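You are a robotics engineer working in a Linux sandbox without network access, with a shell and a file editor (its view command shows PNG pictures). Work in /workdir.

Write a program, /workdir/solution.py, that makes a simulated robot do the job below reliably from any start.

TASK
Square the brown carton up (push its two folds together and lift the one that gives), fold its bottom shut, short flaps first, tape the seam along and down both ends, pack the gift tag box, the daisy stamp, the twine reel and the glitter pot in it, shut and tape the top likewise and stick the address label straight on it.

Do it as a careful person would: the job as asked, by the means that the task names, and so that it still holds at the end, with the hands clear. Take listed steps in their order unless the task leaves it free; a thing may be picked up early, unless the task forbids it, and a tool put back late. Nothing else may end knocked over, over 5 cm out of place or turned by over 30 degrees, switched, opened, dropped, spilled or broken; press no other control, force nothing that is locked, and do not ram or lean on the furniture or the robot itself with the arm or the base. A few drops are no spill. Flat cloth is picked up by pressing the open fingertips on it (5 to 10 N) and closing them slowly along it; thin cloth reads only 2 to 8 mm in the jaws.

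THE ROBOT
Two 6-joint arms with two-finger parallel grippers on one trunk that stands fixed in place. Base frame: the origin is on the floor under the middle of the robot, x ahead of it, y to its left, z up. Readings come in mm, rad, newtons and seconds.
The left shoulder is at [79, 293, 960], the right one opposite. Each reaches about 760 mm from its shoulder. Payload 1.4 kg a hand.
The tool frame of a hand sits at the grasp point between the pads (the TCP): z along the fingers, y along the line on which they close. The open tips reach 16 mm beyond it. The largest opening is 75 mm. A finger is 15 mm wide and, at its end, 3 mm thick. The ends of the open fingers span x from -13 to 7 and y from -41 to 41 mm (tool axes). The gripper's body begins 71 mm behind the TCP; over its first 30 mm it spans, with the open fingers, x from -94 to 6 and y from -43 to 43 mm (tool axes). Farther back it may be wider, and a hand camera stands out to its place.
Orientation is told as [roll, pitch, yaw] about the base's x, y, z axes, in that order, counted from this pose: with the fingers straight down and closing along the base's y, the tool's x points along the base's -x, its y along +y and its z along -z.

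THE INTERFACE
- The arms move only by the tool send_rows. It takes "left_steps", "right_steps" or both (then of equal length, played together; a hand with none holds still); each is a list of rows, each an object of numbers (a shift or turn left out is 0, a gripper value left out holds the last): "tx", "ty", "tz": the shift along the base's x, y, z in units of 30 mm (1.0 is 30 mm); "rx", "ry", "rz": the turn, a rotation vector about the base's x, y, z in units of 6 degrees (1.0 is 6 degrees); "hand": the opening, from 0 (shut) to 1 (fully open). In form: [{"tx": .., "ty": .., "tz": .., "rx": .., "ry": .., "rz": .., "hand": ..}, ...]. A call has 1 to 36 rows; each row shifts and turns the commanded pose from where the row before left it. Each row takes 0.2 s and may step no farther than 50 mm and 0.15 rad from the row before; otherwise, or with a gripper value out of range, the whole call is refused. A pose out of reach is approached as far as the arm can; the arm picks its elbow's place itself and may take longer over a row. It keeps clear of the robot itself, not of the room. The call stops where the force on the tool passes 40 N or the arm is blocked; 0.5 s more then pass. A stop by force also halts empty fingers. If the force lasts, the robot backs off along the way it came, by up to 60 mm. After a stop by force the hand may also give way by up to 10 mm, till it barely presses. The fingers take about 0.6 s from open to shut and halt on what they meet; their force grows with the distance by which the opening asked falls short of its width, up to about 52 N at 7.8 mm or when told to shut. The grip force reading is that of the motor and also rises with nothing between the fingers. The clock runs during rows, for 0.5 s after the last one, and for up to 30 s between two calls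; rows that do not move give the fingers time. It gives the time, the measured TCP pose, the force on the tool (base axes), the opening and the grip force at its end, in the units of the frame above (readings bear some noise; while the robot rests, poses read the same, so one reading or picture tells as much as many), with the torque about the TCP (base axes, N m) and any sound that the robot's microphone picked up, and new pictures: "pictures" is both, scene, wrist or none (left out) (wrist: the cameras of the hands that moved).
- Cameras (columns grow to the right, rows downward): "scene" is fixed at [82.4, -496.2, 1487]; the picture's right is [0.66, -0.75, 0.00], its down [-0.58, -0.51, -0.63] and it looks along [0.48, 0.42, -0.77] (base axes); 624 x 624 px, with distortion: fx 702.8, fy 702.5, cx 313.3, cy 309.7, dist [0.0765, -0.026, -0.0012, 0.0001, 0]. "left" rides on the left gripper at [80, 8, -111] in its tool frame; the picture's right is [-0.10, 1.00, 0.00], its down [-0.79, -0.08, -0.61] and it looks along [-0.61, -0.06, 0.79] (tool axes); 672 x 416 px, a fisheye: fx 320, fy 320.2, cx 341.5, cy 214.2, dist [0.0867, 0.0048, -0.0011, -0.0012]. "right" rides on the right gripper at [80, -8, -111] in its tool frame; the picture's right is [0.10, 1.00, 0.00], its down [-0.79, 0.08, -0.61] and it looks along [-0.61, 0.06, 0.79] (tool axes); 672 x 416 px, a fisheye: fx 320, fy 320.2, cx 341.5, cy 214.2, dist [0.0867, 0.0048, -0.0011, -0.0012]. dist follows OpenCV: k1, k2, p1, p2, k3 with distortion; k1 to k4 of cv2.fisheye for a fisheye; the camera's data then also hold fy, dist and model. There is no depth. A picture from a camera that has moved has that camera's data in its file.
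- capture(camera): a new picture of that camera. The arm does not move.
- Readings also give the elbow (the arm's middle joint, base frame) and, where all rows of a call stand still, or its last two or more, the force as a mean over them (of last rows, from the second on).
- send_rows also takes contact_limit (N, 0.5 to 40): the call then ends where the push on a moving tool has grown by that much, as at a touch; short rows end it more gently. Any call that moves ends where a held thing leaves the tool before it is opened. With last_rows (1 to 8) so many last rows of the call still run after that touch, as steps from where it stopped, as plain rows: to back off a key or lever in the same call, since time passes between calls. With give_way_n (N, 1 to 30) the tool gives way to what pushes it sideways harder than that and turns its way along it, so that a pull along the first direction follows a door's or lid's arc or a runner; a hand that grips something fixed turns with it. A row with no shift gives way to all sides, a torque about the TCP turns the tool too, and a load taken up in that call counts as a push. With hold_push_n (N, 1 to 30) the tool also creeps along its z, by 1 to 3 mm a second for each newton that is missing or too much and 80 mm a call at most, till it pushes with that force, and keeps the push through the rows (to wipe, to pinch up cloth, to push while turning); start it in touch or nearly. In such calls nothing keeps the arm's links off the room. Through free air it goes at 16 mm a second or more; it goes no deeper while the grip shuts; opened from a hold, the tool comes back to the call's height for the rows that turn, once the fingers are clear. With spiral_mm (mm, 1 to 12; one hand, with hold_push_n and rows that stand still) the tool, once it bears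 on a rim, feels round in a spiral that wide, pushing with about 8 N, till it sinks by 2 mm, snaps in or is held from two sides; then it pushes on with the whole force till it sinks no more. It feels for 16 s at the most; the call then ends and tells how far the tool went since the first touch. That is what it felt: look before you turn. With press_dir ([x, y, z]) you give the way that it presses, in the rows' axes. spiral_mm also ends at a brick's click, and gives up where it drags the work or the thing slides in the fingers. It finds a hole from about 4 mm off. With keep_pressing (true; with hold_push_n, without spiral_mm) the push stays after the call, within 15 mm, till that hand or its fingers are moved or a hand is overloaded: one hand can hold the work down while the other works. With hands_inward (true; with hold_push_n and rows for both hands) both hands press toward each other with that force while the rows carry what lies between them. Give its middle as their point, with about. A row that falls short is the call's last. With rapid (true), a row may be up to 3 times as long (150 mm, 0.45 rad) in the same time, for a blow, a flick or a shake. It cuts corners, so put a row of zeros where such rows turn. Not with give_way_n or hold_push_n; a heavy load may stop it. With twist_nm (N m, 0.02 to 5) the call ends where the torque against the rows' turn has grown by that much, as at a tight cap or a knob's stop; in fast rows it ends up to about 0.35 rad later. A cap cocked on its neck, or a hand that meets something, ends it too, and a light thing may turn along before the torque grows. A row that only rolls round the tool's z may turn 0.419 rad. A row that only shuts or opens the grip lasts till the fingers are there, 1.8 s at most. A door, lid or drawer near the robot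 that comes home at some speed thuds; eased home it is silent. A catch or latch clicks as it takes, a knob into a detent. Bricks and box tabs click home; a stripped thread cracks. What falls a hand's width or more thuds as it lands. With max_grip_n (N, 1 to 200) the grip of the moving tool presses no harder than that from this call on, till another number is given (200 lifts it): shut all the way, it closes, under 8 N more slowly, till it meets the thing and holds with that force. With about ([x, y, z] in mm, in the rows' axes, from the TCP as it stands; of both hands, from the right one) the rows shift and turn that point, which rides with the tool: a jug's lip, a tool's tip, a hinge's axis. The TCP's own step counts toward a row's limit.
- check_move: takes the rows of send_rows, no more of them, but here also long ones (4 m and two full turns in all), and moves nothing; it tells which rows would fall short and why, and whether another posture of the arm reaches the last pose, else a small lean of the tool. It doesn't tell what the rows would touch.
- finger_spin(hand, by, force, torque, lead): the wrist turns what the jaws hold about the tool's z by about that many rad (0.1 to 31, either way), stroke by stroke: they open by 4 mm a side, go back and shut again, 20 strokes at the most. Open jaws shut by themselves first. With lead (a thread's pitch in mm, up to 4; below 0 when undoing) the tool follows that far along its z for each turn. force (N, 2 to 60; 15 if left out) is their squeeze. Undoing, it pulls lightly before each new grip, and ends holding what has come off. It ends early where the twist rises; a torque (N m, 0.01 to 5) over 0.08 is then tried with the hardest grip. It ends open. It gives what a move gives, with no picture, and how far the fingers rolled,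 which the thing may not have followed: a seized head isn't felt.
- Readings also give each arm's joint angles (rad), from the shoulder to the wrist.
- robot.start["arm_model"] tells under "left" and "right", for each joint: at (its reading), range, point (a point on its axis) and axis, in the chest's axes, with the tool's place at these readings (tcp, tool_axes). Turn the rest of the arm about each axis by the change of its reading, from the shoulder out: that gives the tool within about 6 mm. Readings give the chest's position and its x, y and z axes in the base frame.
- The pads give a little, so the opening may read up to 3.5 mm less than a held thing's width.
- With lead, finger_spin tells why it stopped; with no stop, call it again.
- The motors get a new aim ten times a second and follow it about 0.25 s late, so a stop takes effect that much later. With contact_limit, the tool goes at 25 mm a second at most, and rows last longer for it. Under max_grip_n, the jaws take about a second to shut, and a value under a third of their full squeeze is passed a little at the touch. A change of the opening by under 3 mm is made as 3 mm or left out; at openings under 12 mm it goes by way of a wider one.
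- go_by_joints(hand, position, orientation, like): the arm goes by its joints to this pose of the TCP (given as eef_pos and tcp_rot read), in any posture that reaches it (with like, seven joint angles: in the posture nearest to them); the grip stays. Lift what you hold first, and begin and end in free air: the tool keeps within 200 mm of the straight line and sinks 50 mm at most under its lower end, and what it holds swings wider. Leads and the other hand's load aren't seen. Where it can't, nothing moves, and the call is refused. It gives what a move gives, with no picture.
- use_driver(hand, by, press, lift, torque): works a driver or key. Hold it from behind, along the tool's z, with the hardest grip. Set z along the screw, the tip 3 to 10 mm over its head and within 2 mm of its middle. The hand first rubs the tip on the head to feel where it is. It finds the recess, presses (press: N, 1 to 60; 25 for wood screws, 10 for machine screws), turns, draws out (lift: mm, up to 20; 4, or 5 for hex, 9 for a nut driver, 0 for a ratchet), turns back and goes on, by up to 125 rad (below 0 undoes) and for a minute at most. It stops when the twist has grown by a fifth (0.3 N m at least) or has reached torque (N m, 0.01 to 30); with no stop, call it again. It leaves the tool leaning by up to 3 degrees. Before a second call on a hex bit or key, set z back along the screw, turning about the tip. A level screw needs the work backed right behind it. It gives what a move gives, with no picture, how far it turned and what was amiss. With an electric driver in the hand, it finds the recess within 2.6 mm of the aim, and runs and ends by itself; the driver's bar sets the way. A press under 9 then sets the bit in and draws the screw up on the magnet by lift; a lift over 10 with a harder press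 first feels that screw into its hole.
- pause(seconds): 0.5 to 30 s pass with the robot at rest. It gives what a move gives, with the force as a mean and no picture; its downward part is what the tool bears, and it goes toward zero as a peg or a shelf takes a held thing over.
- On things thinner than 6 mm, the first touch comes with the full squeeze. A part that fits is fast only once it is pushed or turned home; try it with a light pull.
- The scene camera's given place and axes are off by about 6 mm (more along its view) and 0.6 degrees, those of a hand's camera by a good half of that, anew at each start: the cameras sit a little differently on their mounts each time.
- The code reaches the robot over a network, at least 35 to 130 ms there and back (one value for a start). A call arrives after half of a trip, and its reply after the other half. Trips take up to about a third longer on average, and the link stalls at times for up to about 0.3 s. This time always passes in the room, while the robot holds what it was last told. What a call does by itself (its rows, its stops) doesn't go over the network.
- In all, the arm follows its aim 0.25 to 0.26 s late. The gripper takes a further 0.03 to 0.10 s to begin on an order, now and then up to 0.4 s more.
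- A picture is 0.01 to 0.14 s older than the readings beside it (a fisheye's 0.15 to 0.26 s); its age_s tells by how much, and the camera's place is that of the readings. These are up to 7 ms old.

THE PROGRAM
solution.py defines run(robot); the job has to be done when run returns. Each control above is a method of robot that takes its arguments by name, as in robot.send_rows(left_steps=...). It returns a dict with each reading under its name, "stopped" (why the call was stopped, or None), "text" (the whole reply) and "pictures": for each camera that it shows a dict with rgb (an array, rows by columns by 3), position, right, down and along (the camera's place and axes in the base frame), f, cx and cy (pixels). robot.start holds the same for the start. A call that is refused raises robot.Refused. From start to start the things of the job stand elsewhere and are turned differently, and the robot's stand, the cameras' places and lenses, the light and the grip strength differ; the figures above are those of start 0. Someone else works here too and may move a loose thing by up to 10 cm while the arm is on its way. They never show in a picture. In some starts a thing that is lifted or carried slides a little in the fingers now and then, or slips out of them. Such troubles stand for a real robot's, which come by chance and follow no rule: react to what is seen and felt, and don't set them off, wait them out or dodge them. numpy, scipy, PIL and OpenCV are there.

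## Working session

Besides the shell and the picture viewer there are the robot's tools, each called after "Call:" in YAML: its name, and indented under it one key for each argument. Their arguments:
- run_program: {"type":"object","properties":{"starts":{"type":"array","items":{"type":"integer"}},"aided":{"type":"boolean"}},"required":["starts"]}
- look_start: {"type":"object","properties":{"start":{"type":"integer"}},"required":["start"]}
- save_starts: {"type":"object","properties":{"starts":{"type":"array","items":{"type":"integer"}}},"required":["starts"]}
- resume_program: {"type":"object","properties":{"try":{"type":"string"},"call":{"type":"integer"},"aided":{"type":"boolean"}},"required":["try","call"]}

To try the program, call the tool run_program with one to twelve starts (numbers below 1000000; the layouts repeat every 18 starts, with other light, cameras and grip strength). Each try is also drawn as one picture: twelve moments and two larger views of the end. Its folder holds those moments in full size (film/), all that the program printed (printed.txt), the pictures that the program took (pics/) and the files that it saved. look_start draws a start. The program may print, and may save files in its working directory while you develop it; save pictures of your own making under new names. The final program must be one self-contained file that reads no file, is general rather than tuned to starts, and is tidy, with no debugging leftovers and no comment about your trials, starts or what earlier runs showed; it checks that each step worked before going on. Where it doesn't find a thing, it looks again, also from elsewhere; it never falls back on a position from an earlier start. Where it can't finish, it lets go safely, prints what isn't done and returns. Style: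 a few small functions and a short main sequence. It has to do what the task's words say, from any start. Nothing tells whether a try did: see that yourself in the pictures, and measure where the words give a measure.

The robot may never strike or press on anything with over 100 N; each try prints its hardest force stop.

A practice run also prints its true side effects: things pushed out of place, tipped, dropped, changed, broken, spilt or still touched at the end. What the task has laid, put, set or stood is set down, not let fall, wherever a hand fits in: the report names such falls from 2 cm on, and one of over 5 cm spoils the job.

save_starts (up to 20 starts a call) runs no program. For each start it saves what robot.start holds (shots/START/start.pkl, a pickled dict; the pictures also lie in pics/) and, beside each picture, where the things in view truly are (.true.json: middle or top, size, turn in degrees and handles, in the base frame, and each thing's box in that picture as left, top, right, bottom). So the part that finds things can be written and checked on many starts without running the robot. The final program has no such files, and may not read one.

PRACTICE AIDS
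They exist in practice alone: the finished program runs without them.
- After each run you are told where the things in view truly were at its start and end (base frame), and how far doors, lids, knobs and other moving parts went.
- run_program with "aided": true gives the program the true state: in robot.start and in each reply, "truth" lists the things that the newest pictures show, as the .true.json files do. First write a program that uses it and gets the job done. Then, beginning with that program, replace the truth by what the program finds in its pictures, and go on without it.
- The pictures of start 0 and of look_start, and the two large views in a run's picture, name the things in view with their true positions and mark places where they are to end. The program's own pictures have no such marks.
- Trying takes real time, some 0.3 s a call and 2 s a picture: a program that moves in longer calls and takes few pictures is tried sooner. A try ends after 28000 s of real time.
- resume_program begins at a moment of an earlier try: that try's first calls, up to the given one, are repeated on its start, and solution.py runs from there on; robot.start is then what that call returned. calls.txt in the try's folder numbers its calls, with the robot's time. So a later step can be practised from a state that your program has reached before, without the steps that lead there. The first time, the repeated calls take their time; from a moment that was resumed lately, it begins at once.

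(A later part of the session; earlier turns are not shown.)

```bash
cd /workdir; cat src/b_room.py src/c_rig.py
```

```text
# ---------------------------------------------------------------- keeping clear

# Balls (x, y, z, radius) that cover the arm: one open finger, the hand, the wrist and the forearm.
FINGER = vec([-7, 2, 13, 3], [3, 2, 13, 3], [-13, 3, 3, 4], [2, 3, 3, 5], [-21, 5, -9, 6], [1, 5, -9, 6], [-10, 6, -16, 7],
             [-33, 7, -25, 8], [-1, 7, -25, 8], [-18, 8, -32, 9], [-48, 10, -42, 11], [-3, 10, -42, 11], [-26, 12, -52, 13],
             [-80, 13, -62, 14], [-56, 14, -62, 15], [-6, 14, -62, 15])
HAND = vec(*[[x, y, -78, 18] for x in (-79, -44, -9) for y in (-30, 0, 30)], [-84, 0, -102, 16], [-44, 0, -108, 31], [-44, 0, -138, 31],
           [0, 0, -124, 9], [20, 0, -124, 9], [40, 0, -124, 9], [60, 0, -124, 9], [87, 0, -123, 22])
WRIST = vec([0, 0, 0, 42], [45, 0, 10, 42], [55, 0, 65, 45])
FOREARM = vec([0, 0, 0, 50], [60, 0, 55, 40], [120, 0, 60, 38], [180, 0, 60, 38])


def balls(arm, q, opening=None):
    """Centres and radii of the balls that cover an arm and what it holds."""
    finger = FINGER + (0, 37.5 * (arm.opening if opening is None else opening), 0, 0)
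    parts = {6: np.vstack([finger, finger * (1, -1, 1, 1), HAND, arm.held]), 3: WRIST, 2: FOREARM}
    frames = arm.frames(q)
    centres = [part[:, :3] @ np.swapaxes(frames[k][..., :3, :3], -1, -2) + frames[k][..., None, :3, 3] for k, part in parts.items()]
    return np.concatenate(centres, -2), np.concatenate([part[:, 3] for part in parts.values()])


def block(T, low, high):
    """A box between two corners in a frame."""
    low, high = vec(*low), vec(*high)
    return inv(T @ pose((low + high) / 2)).astype(np.float32), np.abs(high - low).astype(np.float32) / 2


def distances(points, blocks):
    """Signed distance of each point from the nearest block."""
    points, least = points.astype(np.float32), np.float32(1e3)
    for T, half in blocks:
        beyond = np.abs(points @ np.swapaxes(T[..., :3, :3], -1, -2) + T[..., None, :3, 3]) - half
        outside = np.maximum(beyond, 0)
        deepest = np.maximum(np.maximum(beyond[..., 0], beyond[..., 1]), beyond[..., 2])
        least = np.minimum(least, np.sqrt(np.einsum("...i,...i", outside, outside)) + np.minimum(deepest, 0))
    return least


def arm_blocks(arm, T=None, opening=None):
    """Blocks that cover an arm, for the other one to avoid."""
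    frames = arm.frames(arm.joints(arm.goal if T is None else T)[0])
    wide = 37.5 * (arm.opening if opening is None else opening)
    return [block(frames[6], (-25, -wide - 8, -12), (8, wide + 8, 16)), block(frames[6], (-55, -wide - 20, -45), (8, wide + 20, -12)),
            block(frames[6], (-94, -wide - 30, -112), (8, wide + 30, -45)), block(frames[6], (-75, -30, -166), (-13, 30, -112)),
            block(frames[6], (-13, -20, -142), (105, 20, -104)), block(frames[3], (-38, -38, -38), (98, 38, 105)),
            block(frames[2], (-40, -38, 0), (245, 38, 98)), block(frames[1], (-45, -45, 0), (45, 45, 300))]


def room_left(arm, q, blocks, opening=None, touching=False):
    """The least gap between an arm and the blocks. At work, the fingertips may touch and the rest needs ever more room."""
    centres, radii = balls(arm, q, opening)
    if touching:
        radii = radii + np.r_[np.tile(np.clip((4 - FINGER[:, 2]) * 0.15, -8, 9) - 12 * (FINGER[:, 2] > 0), 2), np.full(len(radii) - 32, 10)]
    return (distances(centres, blocks) - radii).min(-1)


def orientations(step=15):
    """Tool axes in all directions that point level or downward, each at all rolls."""
    leans = [turn(Z, spin) @ turn(Y, -lean) @ turn(Z, -spin) for lean in range(0, 106, step * 2 // 3)
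             for spin in np.linspace(0, 360, int(360 / step * np.sin(np.radians(lean))) + 1, endpoint=False)]
    return (np.array(leans)[:, None] @ turn(Z, np.arange(0, 360, step)) @ DOWN).reshape(-1, 3, 3)


ORIENTATIONS = orientations()


def rate(arm, paths, blocks, opening=None, touching=True):
    """Marks for paths (path, step, pose) by their distance from the joints' limits and from things: below 0 is no good."""
    q, margin = arm.joints(paths)
    marks = (margin.min(1) - 0.07) * 60
    marks[np.abs(np.diff(q, axis=1)).max((1, 2), initial=0) > 1.5] = -99
    good = marks > 0
    if good.any():
        gaps = room_left(arm, q[good], blocks, opening, touching).min(1)
        worst = np.minimum(marks[good], gaps)
        marks[good] = np.where(worst < 0, worst, 1 / (1 / (marks[good] + 1e-3) + 1 / (np.abs(gaps) + 1e-3) + 0.05))
    return marks


def route(arm, goal, blocks, want=14):
    """Joint angles on a clear way from where the arm is to the goal: direct, or by one or two places in between."""
    start, end = arm.joints(arm.goal)[0], arm.joints(goal)[0]
    ends = room_left(arm, np.array([start, end]), blocks)
    shares = np.linspace(0, 1, 17)[:, None]

    def clear(a, b):
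        q = a[..., None, :] + shares * (b - a)[..., None, :]
        need = np.minimum(*[least - 2 + 40 * np.abs(q - at).max(-1) for least, at in zip(ends, (start, end))])
        return (room_left(arm, q, blocks) > np.minimum(need, want)).all(-1)

    if clear(start, end):
        return [end]
    rng = np.random.default_rng(0)
    for spread in (0.2, 0.35, 0.5, 0.8):
        vias = np.clip(start + rng.random((150, 1)) * (end - start) + rng.normal(0, spread, (150, 6)), LOW + 0.1, HIGH - 0.1)
        vias = vias[(room_left(arm, vias, blocks) > want) & (arm.margin(arm.frames(vias)[-1]) > 0.08)]
        firsts, lasts = vias[clear(start, vias)], vias[clear(vias, end)]
        ways = [(a, b) for a in firsts for b in lasts]
        ways.sort(key=lambda way: np.linalg.norm(np.diff([start, *way, end], axis=0) * (2, 2, 2, 1, 1, 0.5), axis=1).sum())
        for a, b in ways[:40]:
            if clear(a, b):
                return [a, b, end]
    raise Trouble(f"the {arm.side} arm found no clear way")


# ---------------------------------------------------------------- moving

def between(A, B, share):
    R = Rotation.from_rotvec(share * rotvec(B[:3, :3] @ A[:3, :3].T)).as_matrix() @ A[:3, :3]
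    return pose(A[:3, 3] + share * (B[:3, 3] - A[:3, 3]), R)


def gap(A, B):
    """Distance (mm) and angle (degrees) from one pose to another."""
    return np.linalg.norm(B[:3, 3] - A[:3, 3]), np.degrees(np.linalg.norm(rotvec(B[:3, :3] @ A[:3, :3].T)))


def row(A, B, opening):
    step = [*(B[:3, 3] - A[:3, 3]) / 30, *np.degrees(rotvec(B[:3, :3] @ A[:3, :3].T)) / 6, opening]
    return dict(zip(("tx", "ty", "tz", "rx", "ry", "rz", "hand"), map(float, step)))


class Rig:
    """The robot with both arms."""

    def __init__(self, robot):
        self.robot = robot
        self.left, self.right = self.arms = Arm("left"), Arm("right")
        self.mat = self.scene_camera = None
        self.room = {}
        self.take(robot.start)

    def take(self, reply):
        self.reply = reply
        for arm in self.arms:
            arm.read(reply)

    def play(self, tracks, **options):
        """Sends poses, one a row, for one or both arms. Returns why it was stopped, if it was."""
        count = max(len(track) for track in tracks.values())
        for first in range(0, count, 36):
            steps = {}
            for arm, track in tracks.items():
                part = [arm.aim] + [track[min(i, len(track) - 1)] for i in range(first, min(first + 36, count))]
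                steps[arm.side + "_steps"] = [row(A, B, arm.opening) for A, B in zip(part, part[1:])]
                arm.aim = part[-1]
            self.take(self.robot.send_rows(**steps, **options))
            if self.reply["stopped"]:
                for arm in tracks:
                    arm.aim = arm.reading
                return self.reply["stopped"]
        return None

    def follow(self, paths, speed=30, **options):
        """Moves arms through true poses, each alone or with the force to push with, at speed mm a row."""
        tracks = {arm: [] for arm in paths}
        for goals in zip(*paths.values()):
            goals = [goal if isinstance(goal, tuple) else (goal, np.zeros(3)) for goal in goals]
            far = np.max([(*gap(arm.goal, T), np.linalg.norm(push - arm.push)) for arm, (T, push) in zip(paths, goals)], axis=0)
            n = int(max(far[0] / speed, far[1] / min(speed / 3, 6.5), far[2] / 3)) + 1
            for arm, (T, push) in zip(paths, goals):
                start, before = arm.goal, arm.push
                tracks[arm] += [arm.command(between(start, T, k / n), before + (push - before) * k / n) for k in range(1, n + 1)]
        for arm in tracks:
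            worst = min(tracks[arm], key=arm.margin)
            if arm.margin(worst) < 0:
                note("OUT OF REACH", arm.side, arm.margin(worst), worst[:3, 3], arm.joints(worst)[0])
        return self.play(tracks, **options)

    def move(self, goals, speed=30, within=None):
        """Moves hands through free air, and goes on correcting till they are within so many mm."""
        for _ in range(4):
            stopped = self.follow({arm: [T] for arm, T in goals.items()}, speed)
            for arm in goals:
                arm.accept()
            if stopped or not within or all(gap(arm.goal, T)[0] < within for arm, T in goals.items()):
                return stopped

    def other(self, arm):
        return self.arms[arm is self.left]

    def around(self, arm, *things):
        """All that an arm has to keep clear of: the room, the other arm and these blocks."""
        return [part for group in self.room.values() for part in group] + arm_blocks(self.other(arm)) + list(things)

    def travel(self, arm, goal, things=(), speed=40, within=None):
        """Takes a hand to a pose by a clear way."""
        q, path = arm.joints(arm.goal)[0], []
        for via in route(arm, goal, self.around(arm, *things)):
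            count = int(np.abs(via - q).max() / 0.04) + 1
            poses = arm.frames(q + (via - q) * np.linspace(0, 1, count + 1)[1:, None])[-1]
            for T, following in zip(poses, [*poses[1:], None]):
                far = following is None or gap(path[-1] if path else arm.goal, following) / vec(speed, 6.5)
                if np.max(far) >= 1:
                    path.append(T)
            q = via
        stopped = self.follow({arm: path}, speed)
        arm.accept()
        if stopped:
            raise Trouble(f"the {arm.side} arm was stopped on its way: {stopped}")
        if within and gap(arm.goal, goal)[0] > within:
            self.move({arm: goal}, within=within)

    def grip(self, openings, rows=3, **options):
        for arm, opening in openings.items():
            arm.opening = opening
        return self.play({arm: [arm.aim] * rows for arm in openings}, **options)

    def park(self, *arms):
        self.move({arm: pose((270, -arm.sign * 300, 1010), turn(Y, -15) @ DOWN) for arm in arms}, speed=45)

    def look(self, arm=None):
        if arm is None:
            return View(self.robot.capture(camera="scene")["pictures"]["scene"], self.scene_camera)
        self.take(self.robot.pause(seconds=0.5))
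        view = View(self.robot.capture(camera=arm.side)["pictures"][arm.side])
        view.T = arm.camera(view, arm.reading)
        return view
```

```bash
cd /workdir; cat src/d_mat.py src/e_cal.py src/f_carton.py
```

```text
# ---------------------------------------------------------------- the cutting mat as a measuring target

MAT = vec(200, 230)
GRID = 20.0


def hsv(rgb):
    """Hue in degrees, saturation and value from 0 to 1."""
    return cv2.split(cv2.cvtColor(cv2.GaussianBlur(rgb, (3, 3), 0).astype(np.float32) / 255, cv2.COLOR_RGB2HSV))


def green(view):
    h, s, v = hsv(view.rgb)
    return ((h > 115) & (h < 178) & (s > 0.17) & (v > 0.08)).astype(np.float32)


def largest(mask):
    count, labels, stats, _ = cv2.connectedComponentsWithStats(mask.astype(np.uint8))
    return labels == 1 + np.argmax(stats[1:, cv2.CC_STAT_AREA]) if count > 1 else np.zeros(mask.shape, bool)


def grid_marks(view, mat, reach):
    """Where the mat's lines show: points on them, their normals, and the pixels at which they were found."""
    nx, ny = np.round(MAT / GRID - 1, 1)
    xs, ys = GRID * np.arange(-nx, nx + 0.1), GRID * np.arange(-ny, ny + 0.1)
    points = [(x, y + GRID / 2, 0) for x in xs for y in ys[:-1]]
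    normals = [X] * len(points)
    points += [(x + GRID / 2, y, 0) for x in xs[:-1] for y in ys]
    normals += [Y] * (len(points) - len(normals))
    points, normals = np.array(points), np.array(normals)
    across = np.arange(-reach - 3, reach + 3.01, 0.5)
    along = np.cross(Z, normals)[:, None, None] * np.linspace(-6, 6, 9)[:, None]
    patch = apply(mat, points[:, None, None] + normals[:, None, None] * across[:, None, None] + along)
    clear = view.sample(green(view), patch).mean((1, 2)) > 0.97
    light = np.log(view.sample(view.rgb.astype(np.float32).sum(2), patch).mean(2) + 1)
    light = cv2.GaussianBlur(light, (0, 0), 1.2, sigmaY=0.01)
    ridge = light[:, 6:-6] - (light[:, :-12] + light[:, 12:]) / 2
    top = np.clip(ridge.argmax(1), 1, ridge.shape[1] - 2)
    a, b, c = (ridge[np.arange(len(top)), top + k] for k in (-1, 0, 1))
    offset = across[6:-6][top] + 0.25 * (a - c) / np.minimum(a - 2 * b + c, -1e-6)
    found, beside = (view.project(apply(mat, points + normals * (offset[:, None] + k))) for k in (0, GRID))
    good = clear & (b > 0.02) & (b >= a) & (b >= c) & (np.linalg.norm(found - beside, axis=1) > 7)
    return apply(mat, points[good]), normals[good] @ mat[:3, :3].T, found[good]


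def line_errors(view, T, points, normals, pixels):
    """Pixel distances of found marks from the lines on which they belong."""
    at = view.project(points, T)
    tangent = unit(view.project(points + np.cross(Z, normals), T) - at + 1e-9)
    return (pixels - at)[:, 0] * tangent[:, 1] - (pixels - at)[:, 1] * tangent[:, 0]


def lock_on_grid(view, mat, reaches=(7, 4, 3)):
    """Moves the view's camera till the grid fits. Returns the marks that fit."""
    for reach in reaches:
        marks = grid_marks(view, mat, reach)
        if len(marks[0]) < 25:
            return None

        def errors(six):
            return np.r_[line_errors(view, view.T @ nudge(six), *marks), six[:3] / 40, six[3:] * 10]

        fit = least_squares(errors, np.zeros(6), loss="cauchy", f_scale=reach / 6, x_scale=[1, 1, 1, 0.003, 0.003, 0.003])
        view.T = view.T @ nudge(fit.x)
    good = np.abs(fit.fun[:-6]) < 1.0
    return [part[good] for part in marks] if good.sum() >= 25 and good.mean() > 0.7 else None


def find_mat(view):
    """The mat's pose, with x pointing away from the robot. Corrects the view's camera by the grid."""
    xs, ys = np.arange(0, 1100, 2.0), np.arange(-700, 800, 2.0)
    seen = view.rectify(green(view), pose((0, 0, TABLE)), xs, ys) > 0.5
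    seen = cv2.morphologyEx(seen.astype(np.uint8), cv2.MORPH_OPEN, np.ones((3, 3)))
    rows, cols = np.nonzero(seen)
    if len(rows) < 3000:
        return None
    points = np.column_stack([xs[cols], ys[rows]])[::3]
    best = 0, None
    for degrees in np.arange(-70, 70, 0.5):
        R = turn(Z, degrees)[:2, :2]
        score, middle = 0, []
        for values, half in zip((points @ R).T, MAT.astype(int)):
            counts = np.bincount((values + 1500).astype(int), minlength=3000).astype(float)
            rise = np.convolve(counts, np.r_[np.ones(6), -2 * np.ones(6)], "same")
            fall = np.convolve(counts, np.r_[-2 * np.ones(6), np.ones(6)], "same")
            both = rise[:-2 * half] + fall[2 * half:]
            score += both.max()
            middle.append(both.argmax() + half - 1500)
        if score > best[0]:
            best = score, flat_pose(*R @ middle, degrees)
    mat = best[1]
    if not lock_on_grid(view, mat):
        return None
    slip = view.told @ inv(view.T)
    yaw = flat_pose(0, 0, heading(slip), 0)
    moved = np.mean([apply(slip, p) - apply(yaw, p) for p in (mat[:3, 3], view.T[:3, 3])], axis=0)
    back = pose(moved * (1, 1, 0), yaw[:3, :3])
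    view.T = back @ view.T
    return back @ mat


def tan(view):
    h, s, v = hsv(view.rgb)
    return ((h > 15) & (h < 55) & (s > 0.24) & (v > 0.2)).astype(np.float32)


def mat_map(view, mat):
    """The table seen from above, 2 mm a pixel: 1 on the bare mat, -1 off it, 0 where unknown."""
    span = np.arange(-500, 500, 2.0)
    chart = view.rectify(green(view) - tan(view), mat, span, span)
    chart[np.abs(span) > MAT[1]] = -1
    chart[:, np.abs(span) > MAT[0]] = -1
    return chart


def catch_grid(view, mat, doubt):
    """Tries tilts, turns and heights of the camera till the mat's lines fall on one lattice, and shifts that onto the grid."""
    light = np.log(view.rgb.astype(np.float32).sum(2) + 1)
    ridge = cv2.GaussianBlur(light, (0, 0), 0.8) - cv2.GaussianBlur(light, (0, 0), 2.5)
    T = inv(mat) @ view.T
    rows, cols = np.nonzero((ridge > 0.012) & (cv2.erode(green(view), np.ones((11, 11))) > 0))
    if len(rows) < 300:
        return False
    rays = view.rays(np.column_stack([cols, rows])) @ mat[:3, :3]
    rays = rays[-rays[:, 2] > T[2, 3] / 520]
    rays = rays[::len(rays) // 700 + 1].astype(np.float32)
    tilts, best = np.arange(-doubt, doubt + 0.1), (-1,)
    trials = [(turn(Z, yaw), T[2, 3] + lift) for yaw in tilts[::2] for lift in range(-21, 22, 7)]
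    spread = np.float32([R[:2, :2] * height * 2 * np.pi / GRID for R, height in trials])
    for R in (turn(X, a) @ turn(Y, b) for a in tilts for b in tilts):
        d = rays @ R.T.astype(np.float32)
        phase = spread @ (d[:, :2] / -d[:, 2:]).T
        waves = np.cos(phase).sum(2) + 1j * np.sin(phase).sum(2)
        k = np.abs(waves).sum(1).argmax()
        if np.abs(waves[k]).sum() > best[0]:
            best = np.abs(waves[k]).sum(), trials[k][0] @ R, trials[k][1], np.angle(waves[k])
    _, R, height, phase = best
    place = T[:2, 3] + wrap(MAT - phase * GRID / (2 * np.pi) - T[:2, 3], GRID)
    view.T = mat @ pose((*place, height), R @ T[:3, :3])
    return True


def choose_cell(view, mat, chart):
    """Shifts the camera by whole cells to where the mat's outline fits the chart."""
    kind = (green(view) - tan(view))[2::4, 2::4]
    rows, cols = np.nonzero(kind)
    hits = apply(inv(mat), view.at_height(np.column_stack([cols, rows]) * 4 + 2, TABLE))[:, :2]
    shifts = [GRID * vec(i, j) for i in range(-2, 3) for j in range(-2, 3)]
    scores = [ndimage.map_coordinates(chart, ((hits + shift + 500) / 2).T[::-1], order=0) @ kind[rows, cols] for shift in shifts]
    view.T = pose(mat[:3, :2] @ shifts[np.argmax(scores)]) @ view.T


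def lock_hand_view(view, mat, chart):
    """Finds a hand camera's true pose from the mat. Returns the marks that fit, or None."""
    if not catch_grid(view, mat, 8):
        return None
    choose_cell(view, mat, chart)
    marks = lock_on_grid(view, mat, (5, 3, 3))
    return marks if marks and len(marks[0]) > 60 and line_errors(view, view.T, *marks).std() < 0.33 else None


def survey_poses(rig, arm, mount):
    """Hand poses of varied posture from which the camera sees the bare part of the mat."""
    poses = []
    for tilt, swing, roll, height in ((5, 0, 0, 270), (10, 25, 55, 250), (25, -10, 85, 300), (0, -25, 30, 230),
                                      (30, 0, -10, 330), (5, -25, -55, 250), (20, 15, -85, 290), (0, 25, -30, 230)):
        options = []
        for more in range(0, 50, 5):
            for spot in ((60, 0), (60, 100), (60, -100), (0, 0), (0, 130), (0, -130), (-80, 130), (-80, -130)):
                target = apply(rig.mat, (*spot, 0))
                R = turn(Z, arm.bearing(target)) @ turn(Y, -tilt - more) @ turn(X, swing) @ turn(Z, roll) @ DOWN
                look = R @ mount[:3, :3] @ unit(vec(0, -0.3, 1))
                T = pose(target + look * height / max(-look[2], 0.5) * -1 - R @ mount[:3, 3], R)
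                if arm.margin(T) > 0.12 and T[2, 3] > TABLE + 110 and apply(inv(rig.mat), T[:3, 3])[0] < 60 and T[0, 3] > 220:
                    options.append((more + np.hypot(spot[0] - 60, spot[1]) / 8, T))
        if options:
            poses.append(min(options, key=lambda option: option[0])[1])
    return poses


def fit_arm(arm, shots, mat, chart):
    """Fits the arm's errors to its pictures of the mat. Returns how many of them agree with the fit."""
    shots = [(view, reading) for view, reading in shots if lock_hand_view(view, mat, chart)]

    def misses(x):
        offs = [inv(view.T) @ arm.camera(view, reading, x * SPREAD) for view, reading in shots]
        return np.reshape([np.r_[T[:3, 3] / 0.6, rotvec(T[:3, :3]) / 0.002] for T in offs], (-1, 6))

    x = np.zeros(len(SPREAD))
    for loss in ("soft_l1", "linear"):
        x = least_squares(lambda x: np.r_[misses(x).ravel(), x], x, loss=loss, max_nfev=25).x
        note(np.linalg.norm(misses(x), axis=1))
        shots = [shot for shot, miss in zip(shots, misses(x)) if np.linalg.norm(miss) < 7]
    arm.errors = x * SPREAD
    return len(shots)


def calibrate(rig):
    """Measures the scene camera and both arms against the mat."""
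    rig.park(*rig.arms)
    scene = rig.look()
    rig.mat = find_mat(scene)
    if rig.mat is None:
        raise Trouble("the cutting mat was not found")
    rig.scene_camera = scene.T
    chart = mat_map(scene, rig.mat)
    for arm in rig.arms:
        mount = inv(arm.reading) @ rig.look(arm).told
        shots = []
        for T in survey_poses(rig, arm, mount):
            rig.move({arm: T}, speed=45)
            shots.append((rig.look(arm), arm.reading))
        agree = fit_arm(arm, shots, rig.mat, chart)
        note(arm.side, len(shots), agree, np.degrees(arm.errors[:6]), arm.errors[6:9], arm.errors[12:15])
        if agree < 4:
            raise Trouble(f"the {arm.side} arm could not be measured against the mat")
        rig.park(arm)


# ---------------------------------------------------------------- the carton

HALF = vec(78.5, 108.5, 51)
BOARD, FLAP = 3.5, 76.0


class Carton:
    """The squared carton. Its frame sits in the middle: x across the seam, y along it, z to the end that is worked on."""

    def __init__(self, T):
        self.T = T
        self.folds = {(end, kind): 0.0 for end in (1, -1) for kind in ("short", "long")}

    def swap_ends(self):
        self.T = self.T @ pose(R=turn(Y, 180))
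        self.folds = {(-end, kind): angle for (end, kind), angle in self.folds.items()}

    def flap(self, end, kind, side, angle):
        """A flap's frame in the carton's: x along its crease, y out of its outer face, z to its free edge."""
        out, reach, height = (Y, HALF[1], HALF[2] - 4) if kind == "short" else (X, HALF[0], HALF[2])
        axes = np.column_stack([np.cross(side * out, end * Z), side * out, end * Z])
        return pose(side * out * (reach - BOARD / 2) + end * height * Z, axes @ turn(X, angle))

    def blocks(self, T=None, folds=None, hollow=False):
        T, parts = self.T if T is None else T, []
        for (end, kind), angle in {**self.folds, **(folds or {})}.items():
            wide = HALF[0 if kind == "short" else 1] - 5
            parts += [block(T @ self.flap(end, kind, side, angle), (-wide, -2, 0), (wide, 2, FLAP)) for side in (1, -1)]
        if not hollow:
            return parts + [block(T, -HALF, HALF)]
        return parts + [block(T, side * HALF, side * (HALF * (2 * axis - 1) - BOARD * axis)) for axis in (X, Y) for side in (1, -1)]

    def depth(self, T):
        """How far the carton reaches below its middle in a pose."""
        ends = [end * (HALF[2] + max(FLAP * np.cos(np.radians(self.folds[end, "long"])), 2)) for end in (1, -1)]
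        return np.abs(T[2, :2]) @ HALF[:2] + max(-T[2, 2] * z for z in ends)


def choose(rig, arm, paths, things, opening, cost=0):
    """The best of many paths for a hand at work."""
    room = [part for group in rig.room.values() for part in group]
    marks = rate(arm, paths, room + list(things), opening)
    best = np.argmax(np.where(marks > 0, 100 + marks - cost, marks))
    note("choose", arm.side, (marks > 0).sum(), "of", len(marks), "mark", marks[best].round(1), "along", paths[best, 0, :3, 2] * 100, "cam", paths[best, 0, :3, 0] * 100)
    if marks[best] <= 0:
        raise Trouble(f"the {arm.side} hand cannot get at its work")
    return paths[best]


def choose_pair(rig, paths, things, opening, middle, costs=(0, 0)):
    """Paths for both hands, the right one keeping to its side of a frame's x-z plane."""
    fence = block(middle, (-300, -5, 60), (300, 300, 600))
    right = choose(rig, rig.right, paths[1], [*things, fence], opening, costs[1])
    left = choose(rig, rig.left, paths[0], [*things, *arm_blocks(rig.right, right, opening)], opening, costs[0])
    return {rig.left: left, rig.right: right}


def carry(rig, carton, goal, squeeze=8):
    """Takes the carton between the open fingertips of both hands by its end walls and sets it down in another pose."""
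    stages = [between(carton.T, goal, share) for share in (0, 0, 0.15, 0.3, 0.5, 0.7, 0.85, 1, 1)]
    for k, T in enumerate(stages):
        T[2, 3] = TABLE + carton.depth(T) + (22 if 0 < k < len(stages) - 1 else 0)
    stages = np.array([stages[0], *stages, stages[-1]])
    gaps = vec(22, *[0] * (len(stages) - 2), 22)
    paths = []
    for side in (1, -1):
        grips = np.array([turn(Y, spin) @ turn(X, 90 * side) @ turn(Y, lean) for spin in range(0, 360, 10) for lean in range(-70, 71, 7)])
        edges = np.where(grips[:, 1, 0, None] * side > 0, (-10, 0, 16), (5, 0, 16))
        hands = pose(-np.einsum("nij,nj->ni", grips, edges), grips)
        paths.append(stages @ pose(side * (HALF[1] + gaps[:, None]) * Y) @ hands[:, None])
    plans = choose_pair(rig, paths, carton.blocks(stages), 1, pose(stages[:, :3, 3], flat_pose(0, 0, heading(goal))[:3, :3]))
    rig.grip({arm: 1 for arm in plans})
    for arm, plan in plans.items():
        rig.travel(arm, plan[0], carton.blocks(), within=2)
    pushed = {arm: [(T, arm.sign * squeeze * B[:3, 1]) for T, B in zip(plan, stages)] for arm, plan in plans.items()}
    rig.follow({arm: [plan[1], pushed[arm][1]] for arm, plan in plans.items()}, speed=8)
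    state(rig, "squeezed")
    rig.follow({arm: path[2:6] for arm, path in pushed.items()}, speed=14)
    snap(rig, "mid")
    rig.follow({arm: path[6:-2] for arm, path in pushed.items()}, speed=14)
    rig.follow({arm: [(T, push - Z) for T, push in path[-2:-1]] for arm, path in pushed.items()}, speed=6)
    state(rig, "down")
    rig.follow({arm: plan[-2:] for arm, plan in plans.items()}, speed=8)
    for arm in plans:
        arm.accept()
    carton.T = stages[-1]


def fold(rig, carton, kind, to):
    """Sweeps two opposite flaps of the upper end over to an angle, a fingertip on each."""
    angles = np.r_[0, np.linspace(0, to, 9), to - 30, to - 60]
    spots = vec([0, 22, 50], *[[0, 4, 50]] * 10, [0, 30, 50])
    paths = []
    for side in (1, -1):
        frames = carton.T @ carton.flap(1, kind, side if kind == "short" else -side, angles)
        tips = (frames @ pose(spots))[:, :3, 3] + (kind == "long") * 22 * side * carton.T[:3, 1]
        tips[-1] = tips[-2] + 40 * Z
        paths.append(tip_at(tips, ORIENTATIONS[:, None]))
    plans = choose_pair(rig, paths, carton.blocks(folds={(1, kind): angles}, hollow=True), 0, carton.T)
    rig.grip({arm: 0 for arm in plans})
    for arm, plan in plans.items():
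        rig.travel(arm, plan[0], carton.blocks(), within=2)
    rig.follow({arm: plan[1:5] for arm, plan in plans.items()}, speed=10)
    snap(rig, "folding")
    rig.follow({arm: plan[5:10] for arm, plan in plans.items()}, speed=10)
    snap(rig, "folded")
    rig.follow({arm: plan[10:] for arm, plan in plans.items()}, speed=14)
    for arm in plans:
        arm.accept()
    carton.folds[1, kind] = to - 50
```

```bash
cd /workdir; cat dev/harness.py dev/e1.py dev/e2.py dev/common.py dev/sheet.py; ls runs; ls runs/020_start16
```

```text
# ---- development harness
import pickle, json, os, time, traceback
np.set_printoptions(precision=1, suppress=True, linewidth=200)
import sys, types, base64, io
MOD = sys.modules['job'] = types.ModuleType('job')
for _n, _c in list(globals().items()):
    if isinstance(_c, type) and _c.__module__ == __name__:
        _c.__module__ = 'job'; setattr(MOD, _n, _c)
class Counted:
    def __init__(self, robot, n=0):
        self._r, self.n, self.start, self.Refused, self.last, self.t = robot, n, robot.start, robot.Refused, robot.start, 0
        self.shots = []
    def __getattr__(self, name):
        f = getattr(self._r, name)
        def g(**kw):
            self.n += 1
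            r = f(**kw)
            self.last = r; self.t = r.get('t', self.t)
            with open('trace.txt', 'a') as o:
                o.write(f"{self.n} t={self.t} {name} {[(k, len(v) if 'steps' in k else v) for k, v in kw.items()]} stopped={r.get('stopped')} " + ' '.join(f"{s[0].upper()} {r.get(s+'_eef_pos')} F{r.get(s+'_wrist_force')} w{r.get(s+'_gripper_width')}" for s in ('left', 'right') if s+'_steps' in kw) + ' ' + ' | '.join(l for l in r['text'].split('\n') if not any(l.startswith(w) for w in ('t:', 'left_', 'right_', 'chest', 'left joints allow', 'right joints allow', 'taken'))) + '\n')
            return r
        return g
ROBOT = [None]
def note(*a):
    with open('log.txt', 'a') as o:
        print(f'[{ROBOT[0].n}]', *a, file=o)
def checkpoint(rig, name):
    r, rig.robot = rig.robot, None
    reply, rig.reply = rig.reply, None
    pickle.dump((r.n, rig), open(f'ck_{name}.pkl', 'wb'))
    rig.robot, rig.reply = r, reply
    note('CHECKPOINT', name, 't', r.t)
def begin(robot):
    if not CK:
        ROBOT[0] = Counted(robot)
        return Rig(ROBOT[0])
    n, rig = pickle.loads(base64.b64decode(CK))
    rig.robot = ROBOT[0] = Counted(robot, n)
    rig.take(robot.pause(seconds=0.5)); ROBOT[0].n += 1
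    return rig
def things(rig):
    return {t['name'].replace('brown carton ', ''): t for t in rig.robot.last.get('truth', [])}
def snap(rig, name, arm=None):
    v = rig.look(arm)
    k = len([f for f in os.listdir('.') if f.startswith('s_') and f.endswith('.png')])
    cv2.imwrite(f's_{k:02d}_{name}.png', v.rgb[..., ::-1])
    T = things(rig)
    pickle.dump(dict(view=v.__dict__, truth=T, arms={a.side: (a.now(), a.q, a.width) for a in rig.arms}), open(f's_{k:02d}_{name}.pkl', 'wb'))
    c = T.get('brown carton')
    note(name, (c['centre'], c['yaw'], c['tilt']) if c else '', ' '.join(f"{''.join(w[0] for w in n.split()[:2])}{t['now']:.0f}" for n, t in sorted(T.items(), key=lambda i: i[0].split()[1:]) if 'now' in t),
         '| L', apply(rig.left.now(), TIP), rig.left.force, 'R', apply(rig.right.now(), TIP), rig.right.force)
    return v

def state(rig, name):
    rig.take(rig.robot.pause(seconds=0.5))
    T = things(rig); c = T.get('brown carton')
    note(name, (c['centre'], c['yaw'], c['tilt']) if c else '', ' '.join(f"{''.join(w[0] for w in n.split()[:2])}{t['now']:.1f}" for n, t in sorted(T.items(), key=lambda i: i[0].split()[1:]) if 'now' in t),
         '| L', apply(rig.left.now(), TIP), np.array(rig.reply['left_mean force']), 'R', apply(rig.right.now(), TIP), np.array(rig.reply['right_mean force']))
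def wall(rig):
    T = things(rig)
    return T['left wall']['now'] if 'left wall' in T else T['right wall']['now'] if 'right wall' in T else 180 - T['back wall']['now']

def joints_log(rig):
    out=[]
    for a in rig.arms:
        fr=a.frames(a.q); p=fr[-1][:3,3]; F=np.array(rig.reply.get(a.side+'_mean force',a.force)); M=np.array(rig.reply[a.side+'_torque'])
        tau=[(f[:3,:3]@ax)@(np.cross((p-f[:3,3])/1000,F)+M) for f,ax in zip(fr,AXES)]
        out.append((a.side,a.joints(a.aim)[0]-a.q,np.array(tau)))
    with open('joints.pkl','ab') as o: pickle.dump(out,o)

OFFSET=vec(-9,-2,0)
def furnish_dev(rig):
    m=rig.mat
    rig.room=dict(table=[block(m,(-245,-900,-200),(500,640,0))],wall=[block(m,(-1500,630,-700),(700,900,1500))],
      trunk=[block(np.eye(4),(-300,-400,0),(150,400,900))],
      leaflet=[block(m@pose((160,0,0),turn(Y,42)),(0,-230,0),(150,230,360))],
      feeder=[block(flat_pose(596,103,0),(-85,-62,0),(62,62,78))],tray=[block(flat_pose(371,123,0),(-92,-92,0),(92,92,40))],
      cloth=[block(m,(70,400,0),(330,630,130))],bin=[block(m,(130,-700,0),(400,-430,100))],
      gun=[block(flat_pose(446,-527,0),(-155,-30,0),(-20,0,48)),block(flat_pose(446,-527,0),(-30,-62,0),(155,67,58))])
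def upgrade(rig):
    fresh=Arm('left')
    for a in rig.arms:
        for k,v in fresh.__dict__.items(): a.__dict__.setdefault(k,v)
def true_carton(rig):
    """Frame from the truth: x from the back wall to the front wall."""
    T=things(rig); return {k:vec(*T[k]['centre'])+OFFSET for k in ('brown carton','back wall','left wall','right wall') if k in T}

def run(robot):
    rig=begin(robot); upgrade(rig); furnish_dev(rig)
    L,R=rig.arms
    L.accept();R.accept()
    def where():
        rig.look(); t=true_carton(rig); T=things(rig)
        a=np.radians(wall(rig)); C=flat_pose(*t['brown carton'][:2],T['brown carton']['yaw']+90)
        return Carton(C@pose((0,-76.7*np.cos(a),2+76.7*np.sin(a)),turn(Y,-90)))
    for name,op,kind in (('open+x',1,'x'),('shut side',0,'s')):
      for N in (4,7):
        carton=where(); B=carton.T; n=B[:3,1]; up=B[:3,0]; fw=-B[:3,2]
        rig.grip({L:op,R:op})
        plans={}
        for a,side in ((L,1),(R,-1)):
            d=unit(-side*n*0.72+0.35*fw-0.6*up)
            Rm=facing(d,-side*n) if kind=='x' else facing(d,np.cross(n,d)*-side)
            e=vec(7,0,16) if kind=='x' else TIP
            plans[a]=[pose(apply(B,(0,side*(HALF[1]+g),0))+(0,0,h)-Rm@e,Rm) for g,h in ((20,25),(0,25),(0,50))]
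            note(a.margin(np.array(plans[a])))
            rig.travel(a,plans[a][0],carton.blocks(),within=2)
        rig.follow({a:[p[1],(p[1],a.sign*N*n)] for a,p in plans.items()},speed=8); state(rig,f'{name} {N} sq')
        rig.follow({a:[(p[2],a.sign*N*n)] for a,p in plans.items()},speed=10); note(things(rig)['brown carton']['centre']); snap(rig,'up'); rig.robot.pause(seconds=3); state(rig,'wait')
        rig.follow({a:[(p[1],a.sign*N*n),p[1],p[0]] for a,p in plans.items()},speed=10)
        for a in plans: a.accept()
        if abs(wall(rig)-85)>15: return

def run(robot):
    rig=begin(robot)
    L,R=rig.arms
    rng=np.random.default_rng(0)
    data=[]
    for k in range(70):
        goals={}
        for a in rig.arms:
            while True:
                if k%5==0:
                    T=pose((rng.uniform(300,480),-a.sign*rng.uniform(170,380),rng.uniform(900,1000)),turn(Z,rng.uniform(-40,40))@turn(Y,-rng.uniform(0,50))@turn(X,rng.uniform(-25,25))@DOWN@turn(Z,rng.uniform(-40,40)))
                else:
                    s=[0,0.06,0.03,0.015,0.01][k%5]
                    T=a.frames(a.joints(a.aim)[0]+rng.normal(0,s,6))[-1]
                if a.margin(T)>0.2 and T[2,3]>860: break
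            goals[a]=T
        before={a:(a.joints(a.aim)[0],a.q.copy()) for a in rig.arms}
        far=np.max([gap(a.aim,T) for a,T in goals.items()],axis=0); n=int(max(far[0]/25,far[1]/6))+1
        tr={a:[between(a.aim,T,(i+1)/n) for i in range(n)] for a,T in goals.items()}
        rig.play(tr)
        q1={a:a.q.copy() for a in rig.arms}
        rig.take(rig.robot.pause(seconds=0.6))
        for a in rig.arms:
            data.append(dict(side=a.side,k=k,c0=before[a][0],q0=before[a][1],cprev=a.joints(tr[a][-2])[0] if n>1 else before[a][0],c=a.joints(a.aim)[0],q1=q1[a],q=a.q.copy(),F=np.array(rig.reply[a.side+'_mean force']),M=np.array(rig.reply[a.side+'_torque']),T=a.reading))
    pickle.dump(data,open('data.pkl','wb'))
    note(rig.reply['text'])
import sys,glob,pickle,json,os
sys.path.insert(0,'/workdir')
def load(*parts):
    g={}
    for f in sorted(glob.glob('/workdir/src/*.py')):
        if not parts or os.path.basename(f)[0] in parts:
            exec(compile(open(f).read(),f,'exec'),g)
    return g
import numpy as np,cv2
def start(s): return pickle.load(open(f'/workdir/shots/{s}/start.pkl','rb'))
def truth(s):
    seen={}
    for c in ['scene','left','right']:
        for t in json.load(open(f'/workdir/shots/{s}/pics/000_{c}.true.json'))['things']: seen[t['name']]=t
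    return seen
def pic(path):
    d=json.load(open(path[:-4]+'.json')); d['rgb']=cv2.imread(path)[...,::-1].copy(); return d
def save(name,im,f=1):
    if im.ndim==2: im=np.dstack([im]*3)
    if f!=1: im=cv2.resize(im,None,fx=f,fy=f,interpolation=cv2.INTER_CUBIC if f>1 else cv2.INTER_AREA)
    cv2.imwrite('/workdir/v/'+name+'.png',np.clip(im,0,255).astype(np.uint8)[...,::-1])
def grid(ims,cols):
    h=max(i.shape[0] for i in ims);w=max(i.shape[1] for i in ims)
    ims=[np.pad(i if i.ndim==3 else np.dstack([i]*3),((0,h-i.shape[0]),(0,w-i.shape[1]),(0,0))) for i in ims]
    while len(ims)%cols: ims.append(ims[0]*0)
    return np.vstack([np.hstack(ims[i:i+cols]) for i in range(0,len(ims),cols)])
np.set_printoptions(precision=2,suppress=True,linewidth=160)
def lastrun(): return sorted(glob.glob('/workdir/runs/*'),key=os.path.getmtime)[-1]
def snapview(View,run,k):
    d=lastrun() if run=='last' else '/workdir/runs/'+run
    s=pickle.load(open(sorted(glob.glob(d+'/s_*.pkl'))[k],'rb')); v=View.__new__(View); v.__dict__.update(s['view']); v.info=s; return v
from common import *
import re
d=sorted(glob.glob('/workdir/runs/*'),key=os.path.getmtime)[-1] if sys.argv[1]=='last' else '/workdir/runs/'+sys.argv[1]
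fs=sorted(glob.glob(d+'/s_*.png'))
sel=sys.argv[2] if len(sys.argv)>2 else ''
if sel: fs=[fs[int(i)] for i in sel.split(',') if int(i)<len(fs)]
crop=[int(x) for x in sys.argv[3].split(',')] if len(sys.argv)>3 else [60,100,540,580]
size=int(sys.argv[4]) if len(sys.argv)>4 else 380
cols=int(sys.argv[5]) if len(sys.argv)>5 else 4
ims=[]
for f in fs:
    im=cv2.imread(f)[...,::-1]
    if im.shape[0]==624: im=im[crop[1]:crop[3],crop[0]:crop[2]]
    im=cv2.resize(im,(size,int(size*im.shape[0]/im.shape[1])),interpolation=cv2.INTER_AREA if size<im.shape[1] else cv2.INTER_CUBIC)
    cv2.putText(im,os.path.basename(f)[2:-4],(3,14),0,.5,(255,255,0),1);ims.append(im)
save('a',grid(ims,cols));print(d)
002_start1
003_start16
004_start16
004_start5
005_start16
006_start16
007_start16
008_start16
009_start16
010_start16
011_start16
012_start16
013_start16
014_start16
015_start16
016_start16
017_start16
018_start16
019_start16
020_start16
021_start16
calls.txt
ck_hang.pkl
ck_stood.pkl
film
film.png
log.txt
pics
printed.txt
s_00_open.pkl
s_00_open.png
s_01_shut.pkl
s_01_shut.png
s_02_up30.pkl
s_02_up30.png
s_03_up60.pkl
s_03_up60.png
s_04_up80.pkl
s_04_up80.png
s_05_up100.pkl
s_05_up100.png
s_06_up130.pkl
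s_06_up130.png
s_07_down.pkl
s_07_down.png
s_08_let.pkl
s_08_let.png
s_09_free.pkl
s_09_free.png
solution.py
trace.txt
```

View /workdir/start0/pics/000_scene.png

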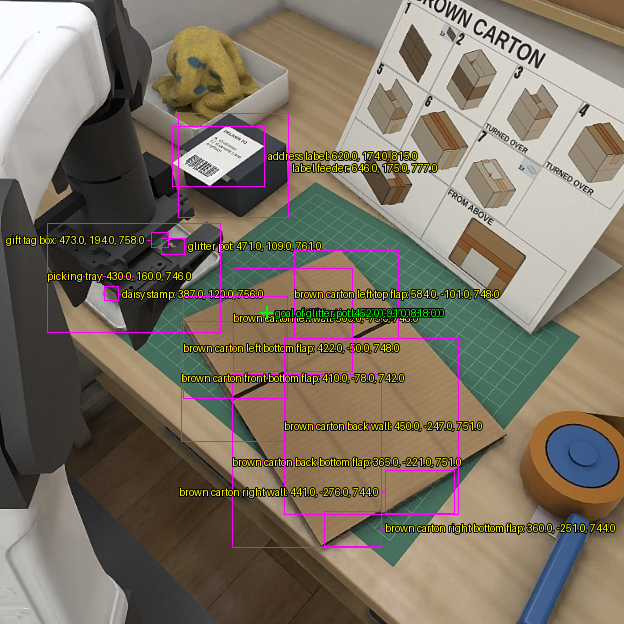

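```bash
cd /workdir; cd dev; python3 sheet.py 020_start16; cat ../runs/020_start16/log.txt | cut -c1-250; sed -n '/^def run/,$p' ../runs/020_start16/solution.py | grep -v '^CK' | cut -c1-250; sed -n '/^def run/,$p' ../runs/014_start16/solution.py | grep -v '^CK' | cut -c1-250;  sed -n '/^def run/,$p' ../runs/012_start16/solution.py | grep -v '^CK' | cut -c1-250
```

```text
/workdir/runs/020_start16
[166] choose right 7 of 18 mark 9.0 along [ 79.7 -21.6 -56.5] cam [-19.4 -97.6  10. ]
[171] open ([422.0, -127.0, 743.0], -93.0, 1) bb-0 rb-0 lb0 fb0 bt0 rt-0 lt1 bw95 rw85 lw85 | L [275.6 278.3 994.7] [ 1.9 -1.1  1.7] R [ 342.6 -136.8  907.4] [-1.3 -1.3 -2.6]
[173] shut ([427.0, -124.0, 746.0], -94.0, 4) bb-27 rb-0 lb0 fb0 bt0 rt0 lt1 bw97 rw83 lw83 | L [275.6 278.7 994.7] [ 1.5 -0.6  1.2] R [ 346.7 -137.8  919.3] [-0.2  0.2  0.1]
[173] 3.0
[175] up30 ([411.0, -120.0, 763.0], -94.0, 12) bb-24 rb-0 lb0 fb0 bt0 rt0 bw98 rw82 lw82 | L [275.6 278.7 994.7] [ 2.1 -1.5  0.7] R [ 354.8 -138.8  943.3] [-2.3 -1.9 -1.5]
[177] up60 ([397.0, -116.0, 787.0], -94.0, 23) bb-20 rb-0 lb0 fb0 bt0 rt0 bw99 rw81 lw81 | L [275.4 278.8 994.4] [ 2.  -1.4  1.3] R [ 372.9 -137.9  969.3] [-3.  -3.4 -3.3]
[179] up80 ([396.0, -113.0, 806.0], -95.0, 33) bb-19 rb-0 lb0 fb0 bt0 rt0 bw99 rw81 lw81 | L [275.4 278.8 994.4] [ 1.6 -0.2  2. ] R [ 402.7 -137.1  988.6] [-2.3 -2.5 -1.5]
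[181] up100 ([359.0, -108.0, 837.0], -94.0, 50) bb-14 rb-0 lb0 fb0 bt0 rt0 bw99 rw81 lw81 | L [275.4 278.8 994.4] [ 1.2 -1.   1.3] R [ 417.7 -135.4 1003.3] [-7.2 -4.7 -4.4]
[183] up130 ([352.0, -110.0, 866.0], -94.0, 52) bb-13 rb-0 lb0 fb0 bt0 rt0 bw99 rw81 lw81 | L [274.9 278.8 994.4] [ 1.1 -1.8  0.3] R [ 415.9 -136.3 1030.5] [-4.7 -3.1 -4.7]
[183] OUT OF REACH right -0.044353676011613 [ 428.1 -141.6 1071.6] [ 0.6  0.5 -0.7  1.6 -0.4 -0.9]
[189] OUT OF REACH right -0.044353676011613 [ 428.1 -141.6 1071.6] [ 0.6  0.5 -0.7  1.6 -0.4 -0.9]
[195] weigh [-0.1  0.4 -1.1] [array([3.5, 3.6, 1.4]), array([-3.7, -2.6, -3.5]), array([3.6, 3.7, 1.3]), array([-3.9, -3.1, -3.5])]
[195] CHECKPOINT hang t 281.1
[197] down ([359.0, -112.0, 853.0], -94.0, 69) bb16 rb-0 lb0 fb0 bt0 rt0 bw98 rw82 lw82 | L [274.4 278.5 994.1] [ 1.3 -0.8 -0.1] R [ 448.6 -137.8  980.2] [ 3.9  1.2 10.7]
[199] let ([348.0, -108.0, 849.0], -96.0, 65) bb3 rb-0 lb0 fb0 bt0 rt0 bw98 rw82 lw82 | L [274.4 278.5 994.1] [-0.1 -0.8  0.6] R [ 434.4 -134.3  955.3] [ 0.3 -0.9  4.7]
[201] OUT OF REACH right -0.04435367601161033 [ 428.8 -143.1 1072.7] [ 0.6  0.5 -0.7  1.6 -0.4 -0.9]
[207] OUT OF REACH right -0.04435367601161477 [ 428.8 -143.1 1072.6] [ 0.6  0.5 -0.7  1.6 -0.4 -0.9]
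[213] weigh [-0.2  0.3 -0.1] [array([3.4, 3.2, 2.2]), array([-3.7, -3. , -2.6]), array([2.9, 3.6, 2.2]), array([-3.5, -2.6, -2.4])]
[214] free ([435.0, -116.0, 866.0], -101.0, 90) fb0 rb-0 lb0 bb-1 ft1 rt0 rw81 lw81 bw99 | L [273.9 279.  993.9] [ 0.5 -1.   0.2] R [ 416.  -135.  1026.3] [-2.3 -2.7 -2.6]
[214] {'brown carton': array([ 426., -118.,  866.]), 'back wall': array([ 571., -170.,  866.]), 'left wall': array([520., -40., 866.]), 'right wall': array([ 478., -249.,  866.])}
[214] CHECKPOINT stood t 309.1
def run(robot):
    rig=begin(robot); upgrade(rig); furnish_dev(rig)
    L,R=rig.arms
    L.accept();R.accept()
    carton=Carton(flat_pose(422-9,-137-2,-3,TABLE+78.5)@pose(R=turn(Y,-90)))
    rig.travel(L,pose((270,280,1010),turn(Y,-15)@DOWN),carton.blocks())
    def mean(): rig.take(rig.robot.pause(seconds=1.5)); return np.array(rig.reply['right_mean force'])
    grips=np.array([pose((0,0,40),turn(Y,yaw)@turn(X,180)@turn(Z,flip)) for yaw in range(-40,41,10) for flip in (0,180)])
    F=lambda a: carton.T@carton.flap(1,'long',1,a)
    up=pose((0,0,120))
    ph=F(-35)
    steps=np.array([pose((-45,0,8))@ph,pose((-10,0,-18))@ph,ph,up@ph])
    plan=choose(rig,R,steps@grips[:,None],[block(carton.T,-HALF,HALF)],1)
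    rig.grip({R:1})
    rig.travel(R,plan[0],carton.blocks(),within=2)
    def weigh(T):
        out=[]
        for dz in (30,0,-30,0,30,0,-30,0):
            rig.follow({R:[pose((0,0,dz))@T]},speed=10)
            if dz==0: out.append(mean())
        note('weigh',np.mean(out,0),out)
    rig.follow({R:plan[1:3]},speed=10); snap(rig,'open')
    rig.grip({R:0},rows=6); snap(rig,'shut'); note(R.width)
    p=plan[2][:3,3]; y=carton.T[:3,1]
    for dz,dx,rot in ((30,10,5),(60,30,10),(80,60,20),(100,80,30),(130,80,30)):
        T=pose(p+(dx,0,dz),turn(y,rot)@plan[2][:3,:3])
        rig.follow({R:[T]},speed=10); snap(rig,f'up{dz}')
    weigh(T)
    checkpoint(rig,'hang')
    T=pose(p+(80,0,40),T[:3,:3])
    rig.follow({R:[T]},speed=8); snap(rig,'down')
    rig.grip({R:0.5},rows=5); snap(rig,'let')
    rig.move({R:T@pose((0,0,-60))})
    T=pose(p+(80,0,130),T[:3,:3])
    rig.move({R:T}); weigh(T); snap(rig,'free')
    note(true_carton(rig))
    checkpoint(rig,'stood')
def run(robot):
    rig=begin(robot)
    L,R=rig.arms
    C=flat_pose(427-9,-139-2,1)
    P=lambda *p: apply(C,p)
    RR=facing((0.2,0.3,-1),-X)
    def arc(a,r=140,out=2):
        a=np.radians(a); return tip_at(P(0,-105-r*np.cos(a)-out*np.sin(a),2+r*np.sin(a)-out*np.cos(a)),RR)
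    def rest(name):
        rig.robot.capture(camera='scene');state(rig,name)
    for a in (40,25,10):
        st=rig.follow({R:[arc(a,145)]},speed=10);rest(f'back {a} {st}')
    RL=facing((0.3,-0.1,-1),-X)
    stop=L.goal
    for top in (115,130,145):
        rig.follow({R:[arc(a) for a in range(int(wall(rig)),96,10)]+[arc(95)]},speed=15);rest('up')
        rig.follow({L:[tip_at(P(0,135,30),stop[:3,:3]),tip_at(P(0,150,180),stop[:3,:3]),tip_at(P(0,70,175),RL)]},speed=25)
        def on(a,d=0): a=np.radians(a); return tip_at(P(0,70-150*np.cos(a),3+148*np.sin(a)+d),RL)
        rig.follow({L:[(on(92),vec(0,1,-4))]},speed=10);rest('on top')
        rig.follow({R:[arc(80),arc(40,160)]},speed=20);rest('right off')
        rig.follow({L:[(on(a),vec(0,1.5,-3)) for a in range(95,top+1,5)]},speed=10);rest(f'over {top}')
        snap(rig,f'over{top}')
        rig.follow({L:[tip_at(P(0,130,190),RL)]},speed=8);rest('free')
        rig.robot.pause(seconds=10);rest('later')
        snap(rig,f'rest{top}')
        if wall(rig)>85: break
        c=things(rig)['brown carton'];C=flat_pose(c['centre'][0]-9,c['centre'][1]-2,c['yaw']+90)
        stop=tip_at(P(0,110,2),stop[:3,:3])
        rig.follow({L:[tip_at(P(0,140,100),stop[:3,:3]),(stop,vec(0,0,-6))],R:[arc(30),arc(30)]},speed=20)
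    checkpoint(rig,'square')
def run(robot):
    rig=begin(robot)
    L,R=rig.arms
    calibrate(rig)
    checkpoint(rig,'cal')
    rig.grip({L:0,R:0})
    snap(rig,'start')
    c=things(rig)['brown carton']
    C=flat_pose(c['centre'][0]-9,c['centre'][1]-2,c['yaw']+90)
    P=lambda *p: apply(C,p)
    RL=facing((0.5,-0.6,-1),vec(-1,0,0))
    RR=facing((0.2,0.3,-1),-X)
    rig.move({L:tip_at(P(0,120,60),RL),R:tip_at(P(0,-266,60),RR)});state(rig,'above')
    rig.move({L:tip_at(P(0,112,6),RL),R:tip_at(P(0,-264,6),RR)},speed=15,within=1.5);state(rig,'ready')
    stop=(tip_at(P(0,108,1),RL),vec(0,-3,-10))
    rig.follow({L:[stop],R:[tip_at(P(0,-260,4),RR)]},speed=5);state(rig,'stop');joints_log(rig)
    for F,h in ((5,0),(10,0),(10,10),(10,20),(14,20),(18,20),(22,20),(26,20),(30,20)):
        s=h/360
        st=rig.follow({L:[(stop[0],vec(0,-F*0.8,-10))],R:[(tip_at(P(0,-258,4+h),RR),F*vec(0,1,-s))]},speed=5);state(rig,f'push {F} {h} {st}');joints_log(rig)
        if wall(rig)>5 or st: break
    snap(rig,'pushed')
    checkpoint(rig,'gave')
```

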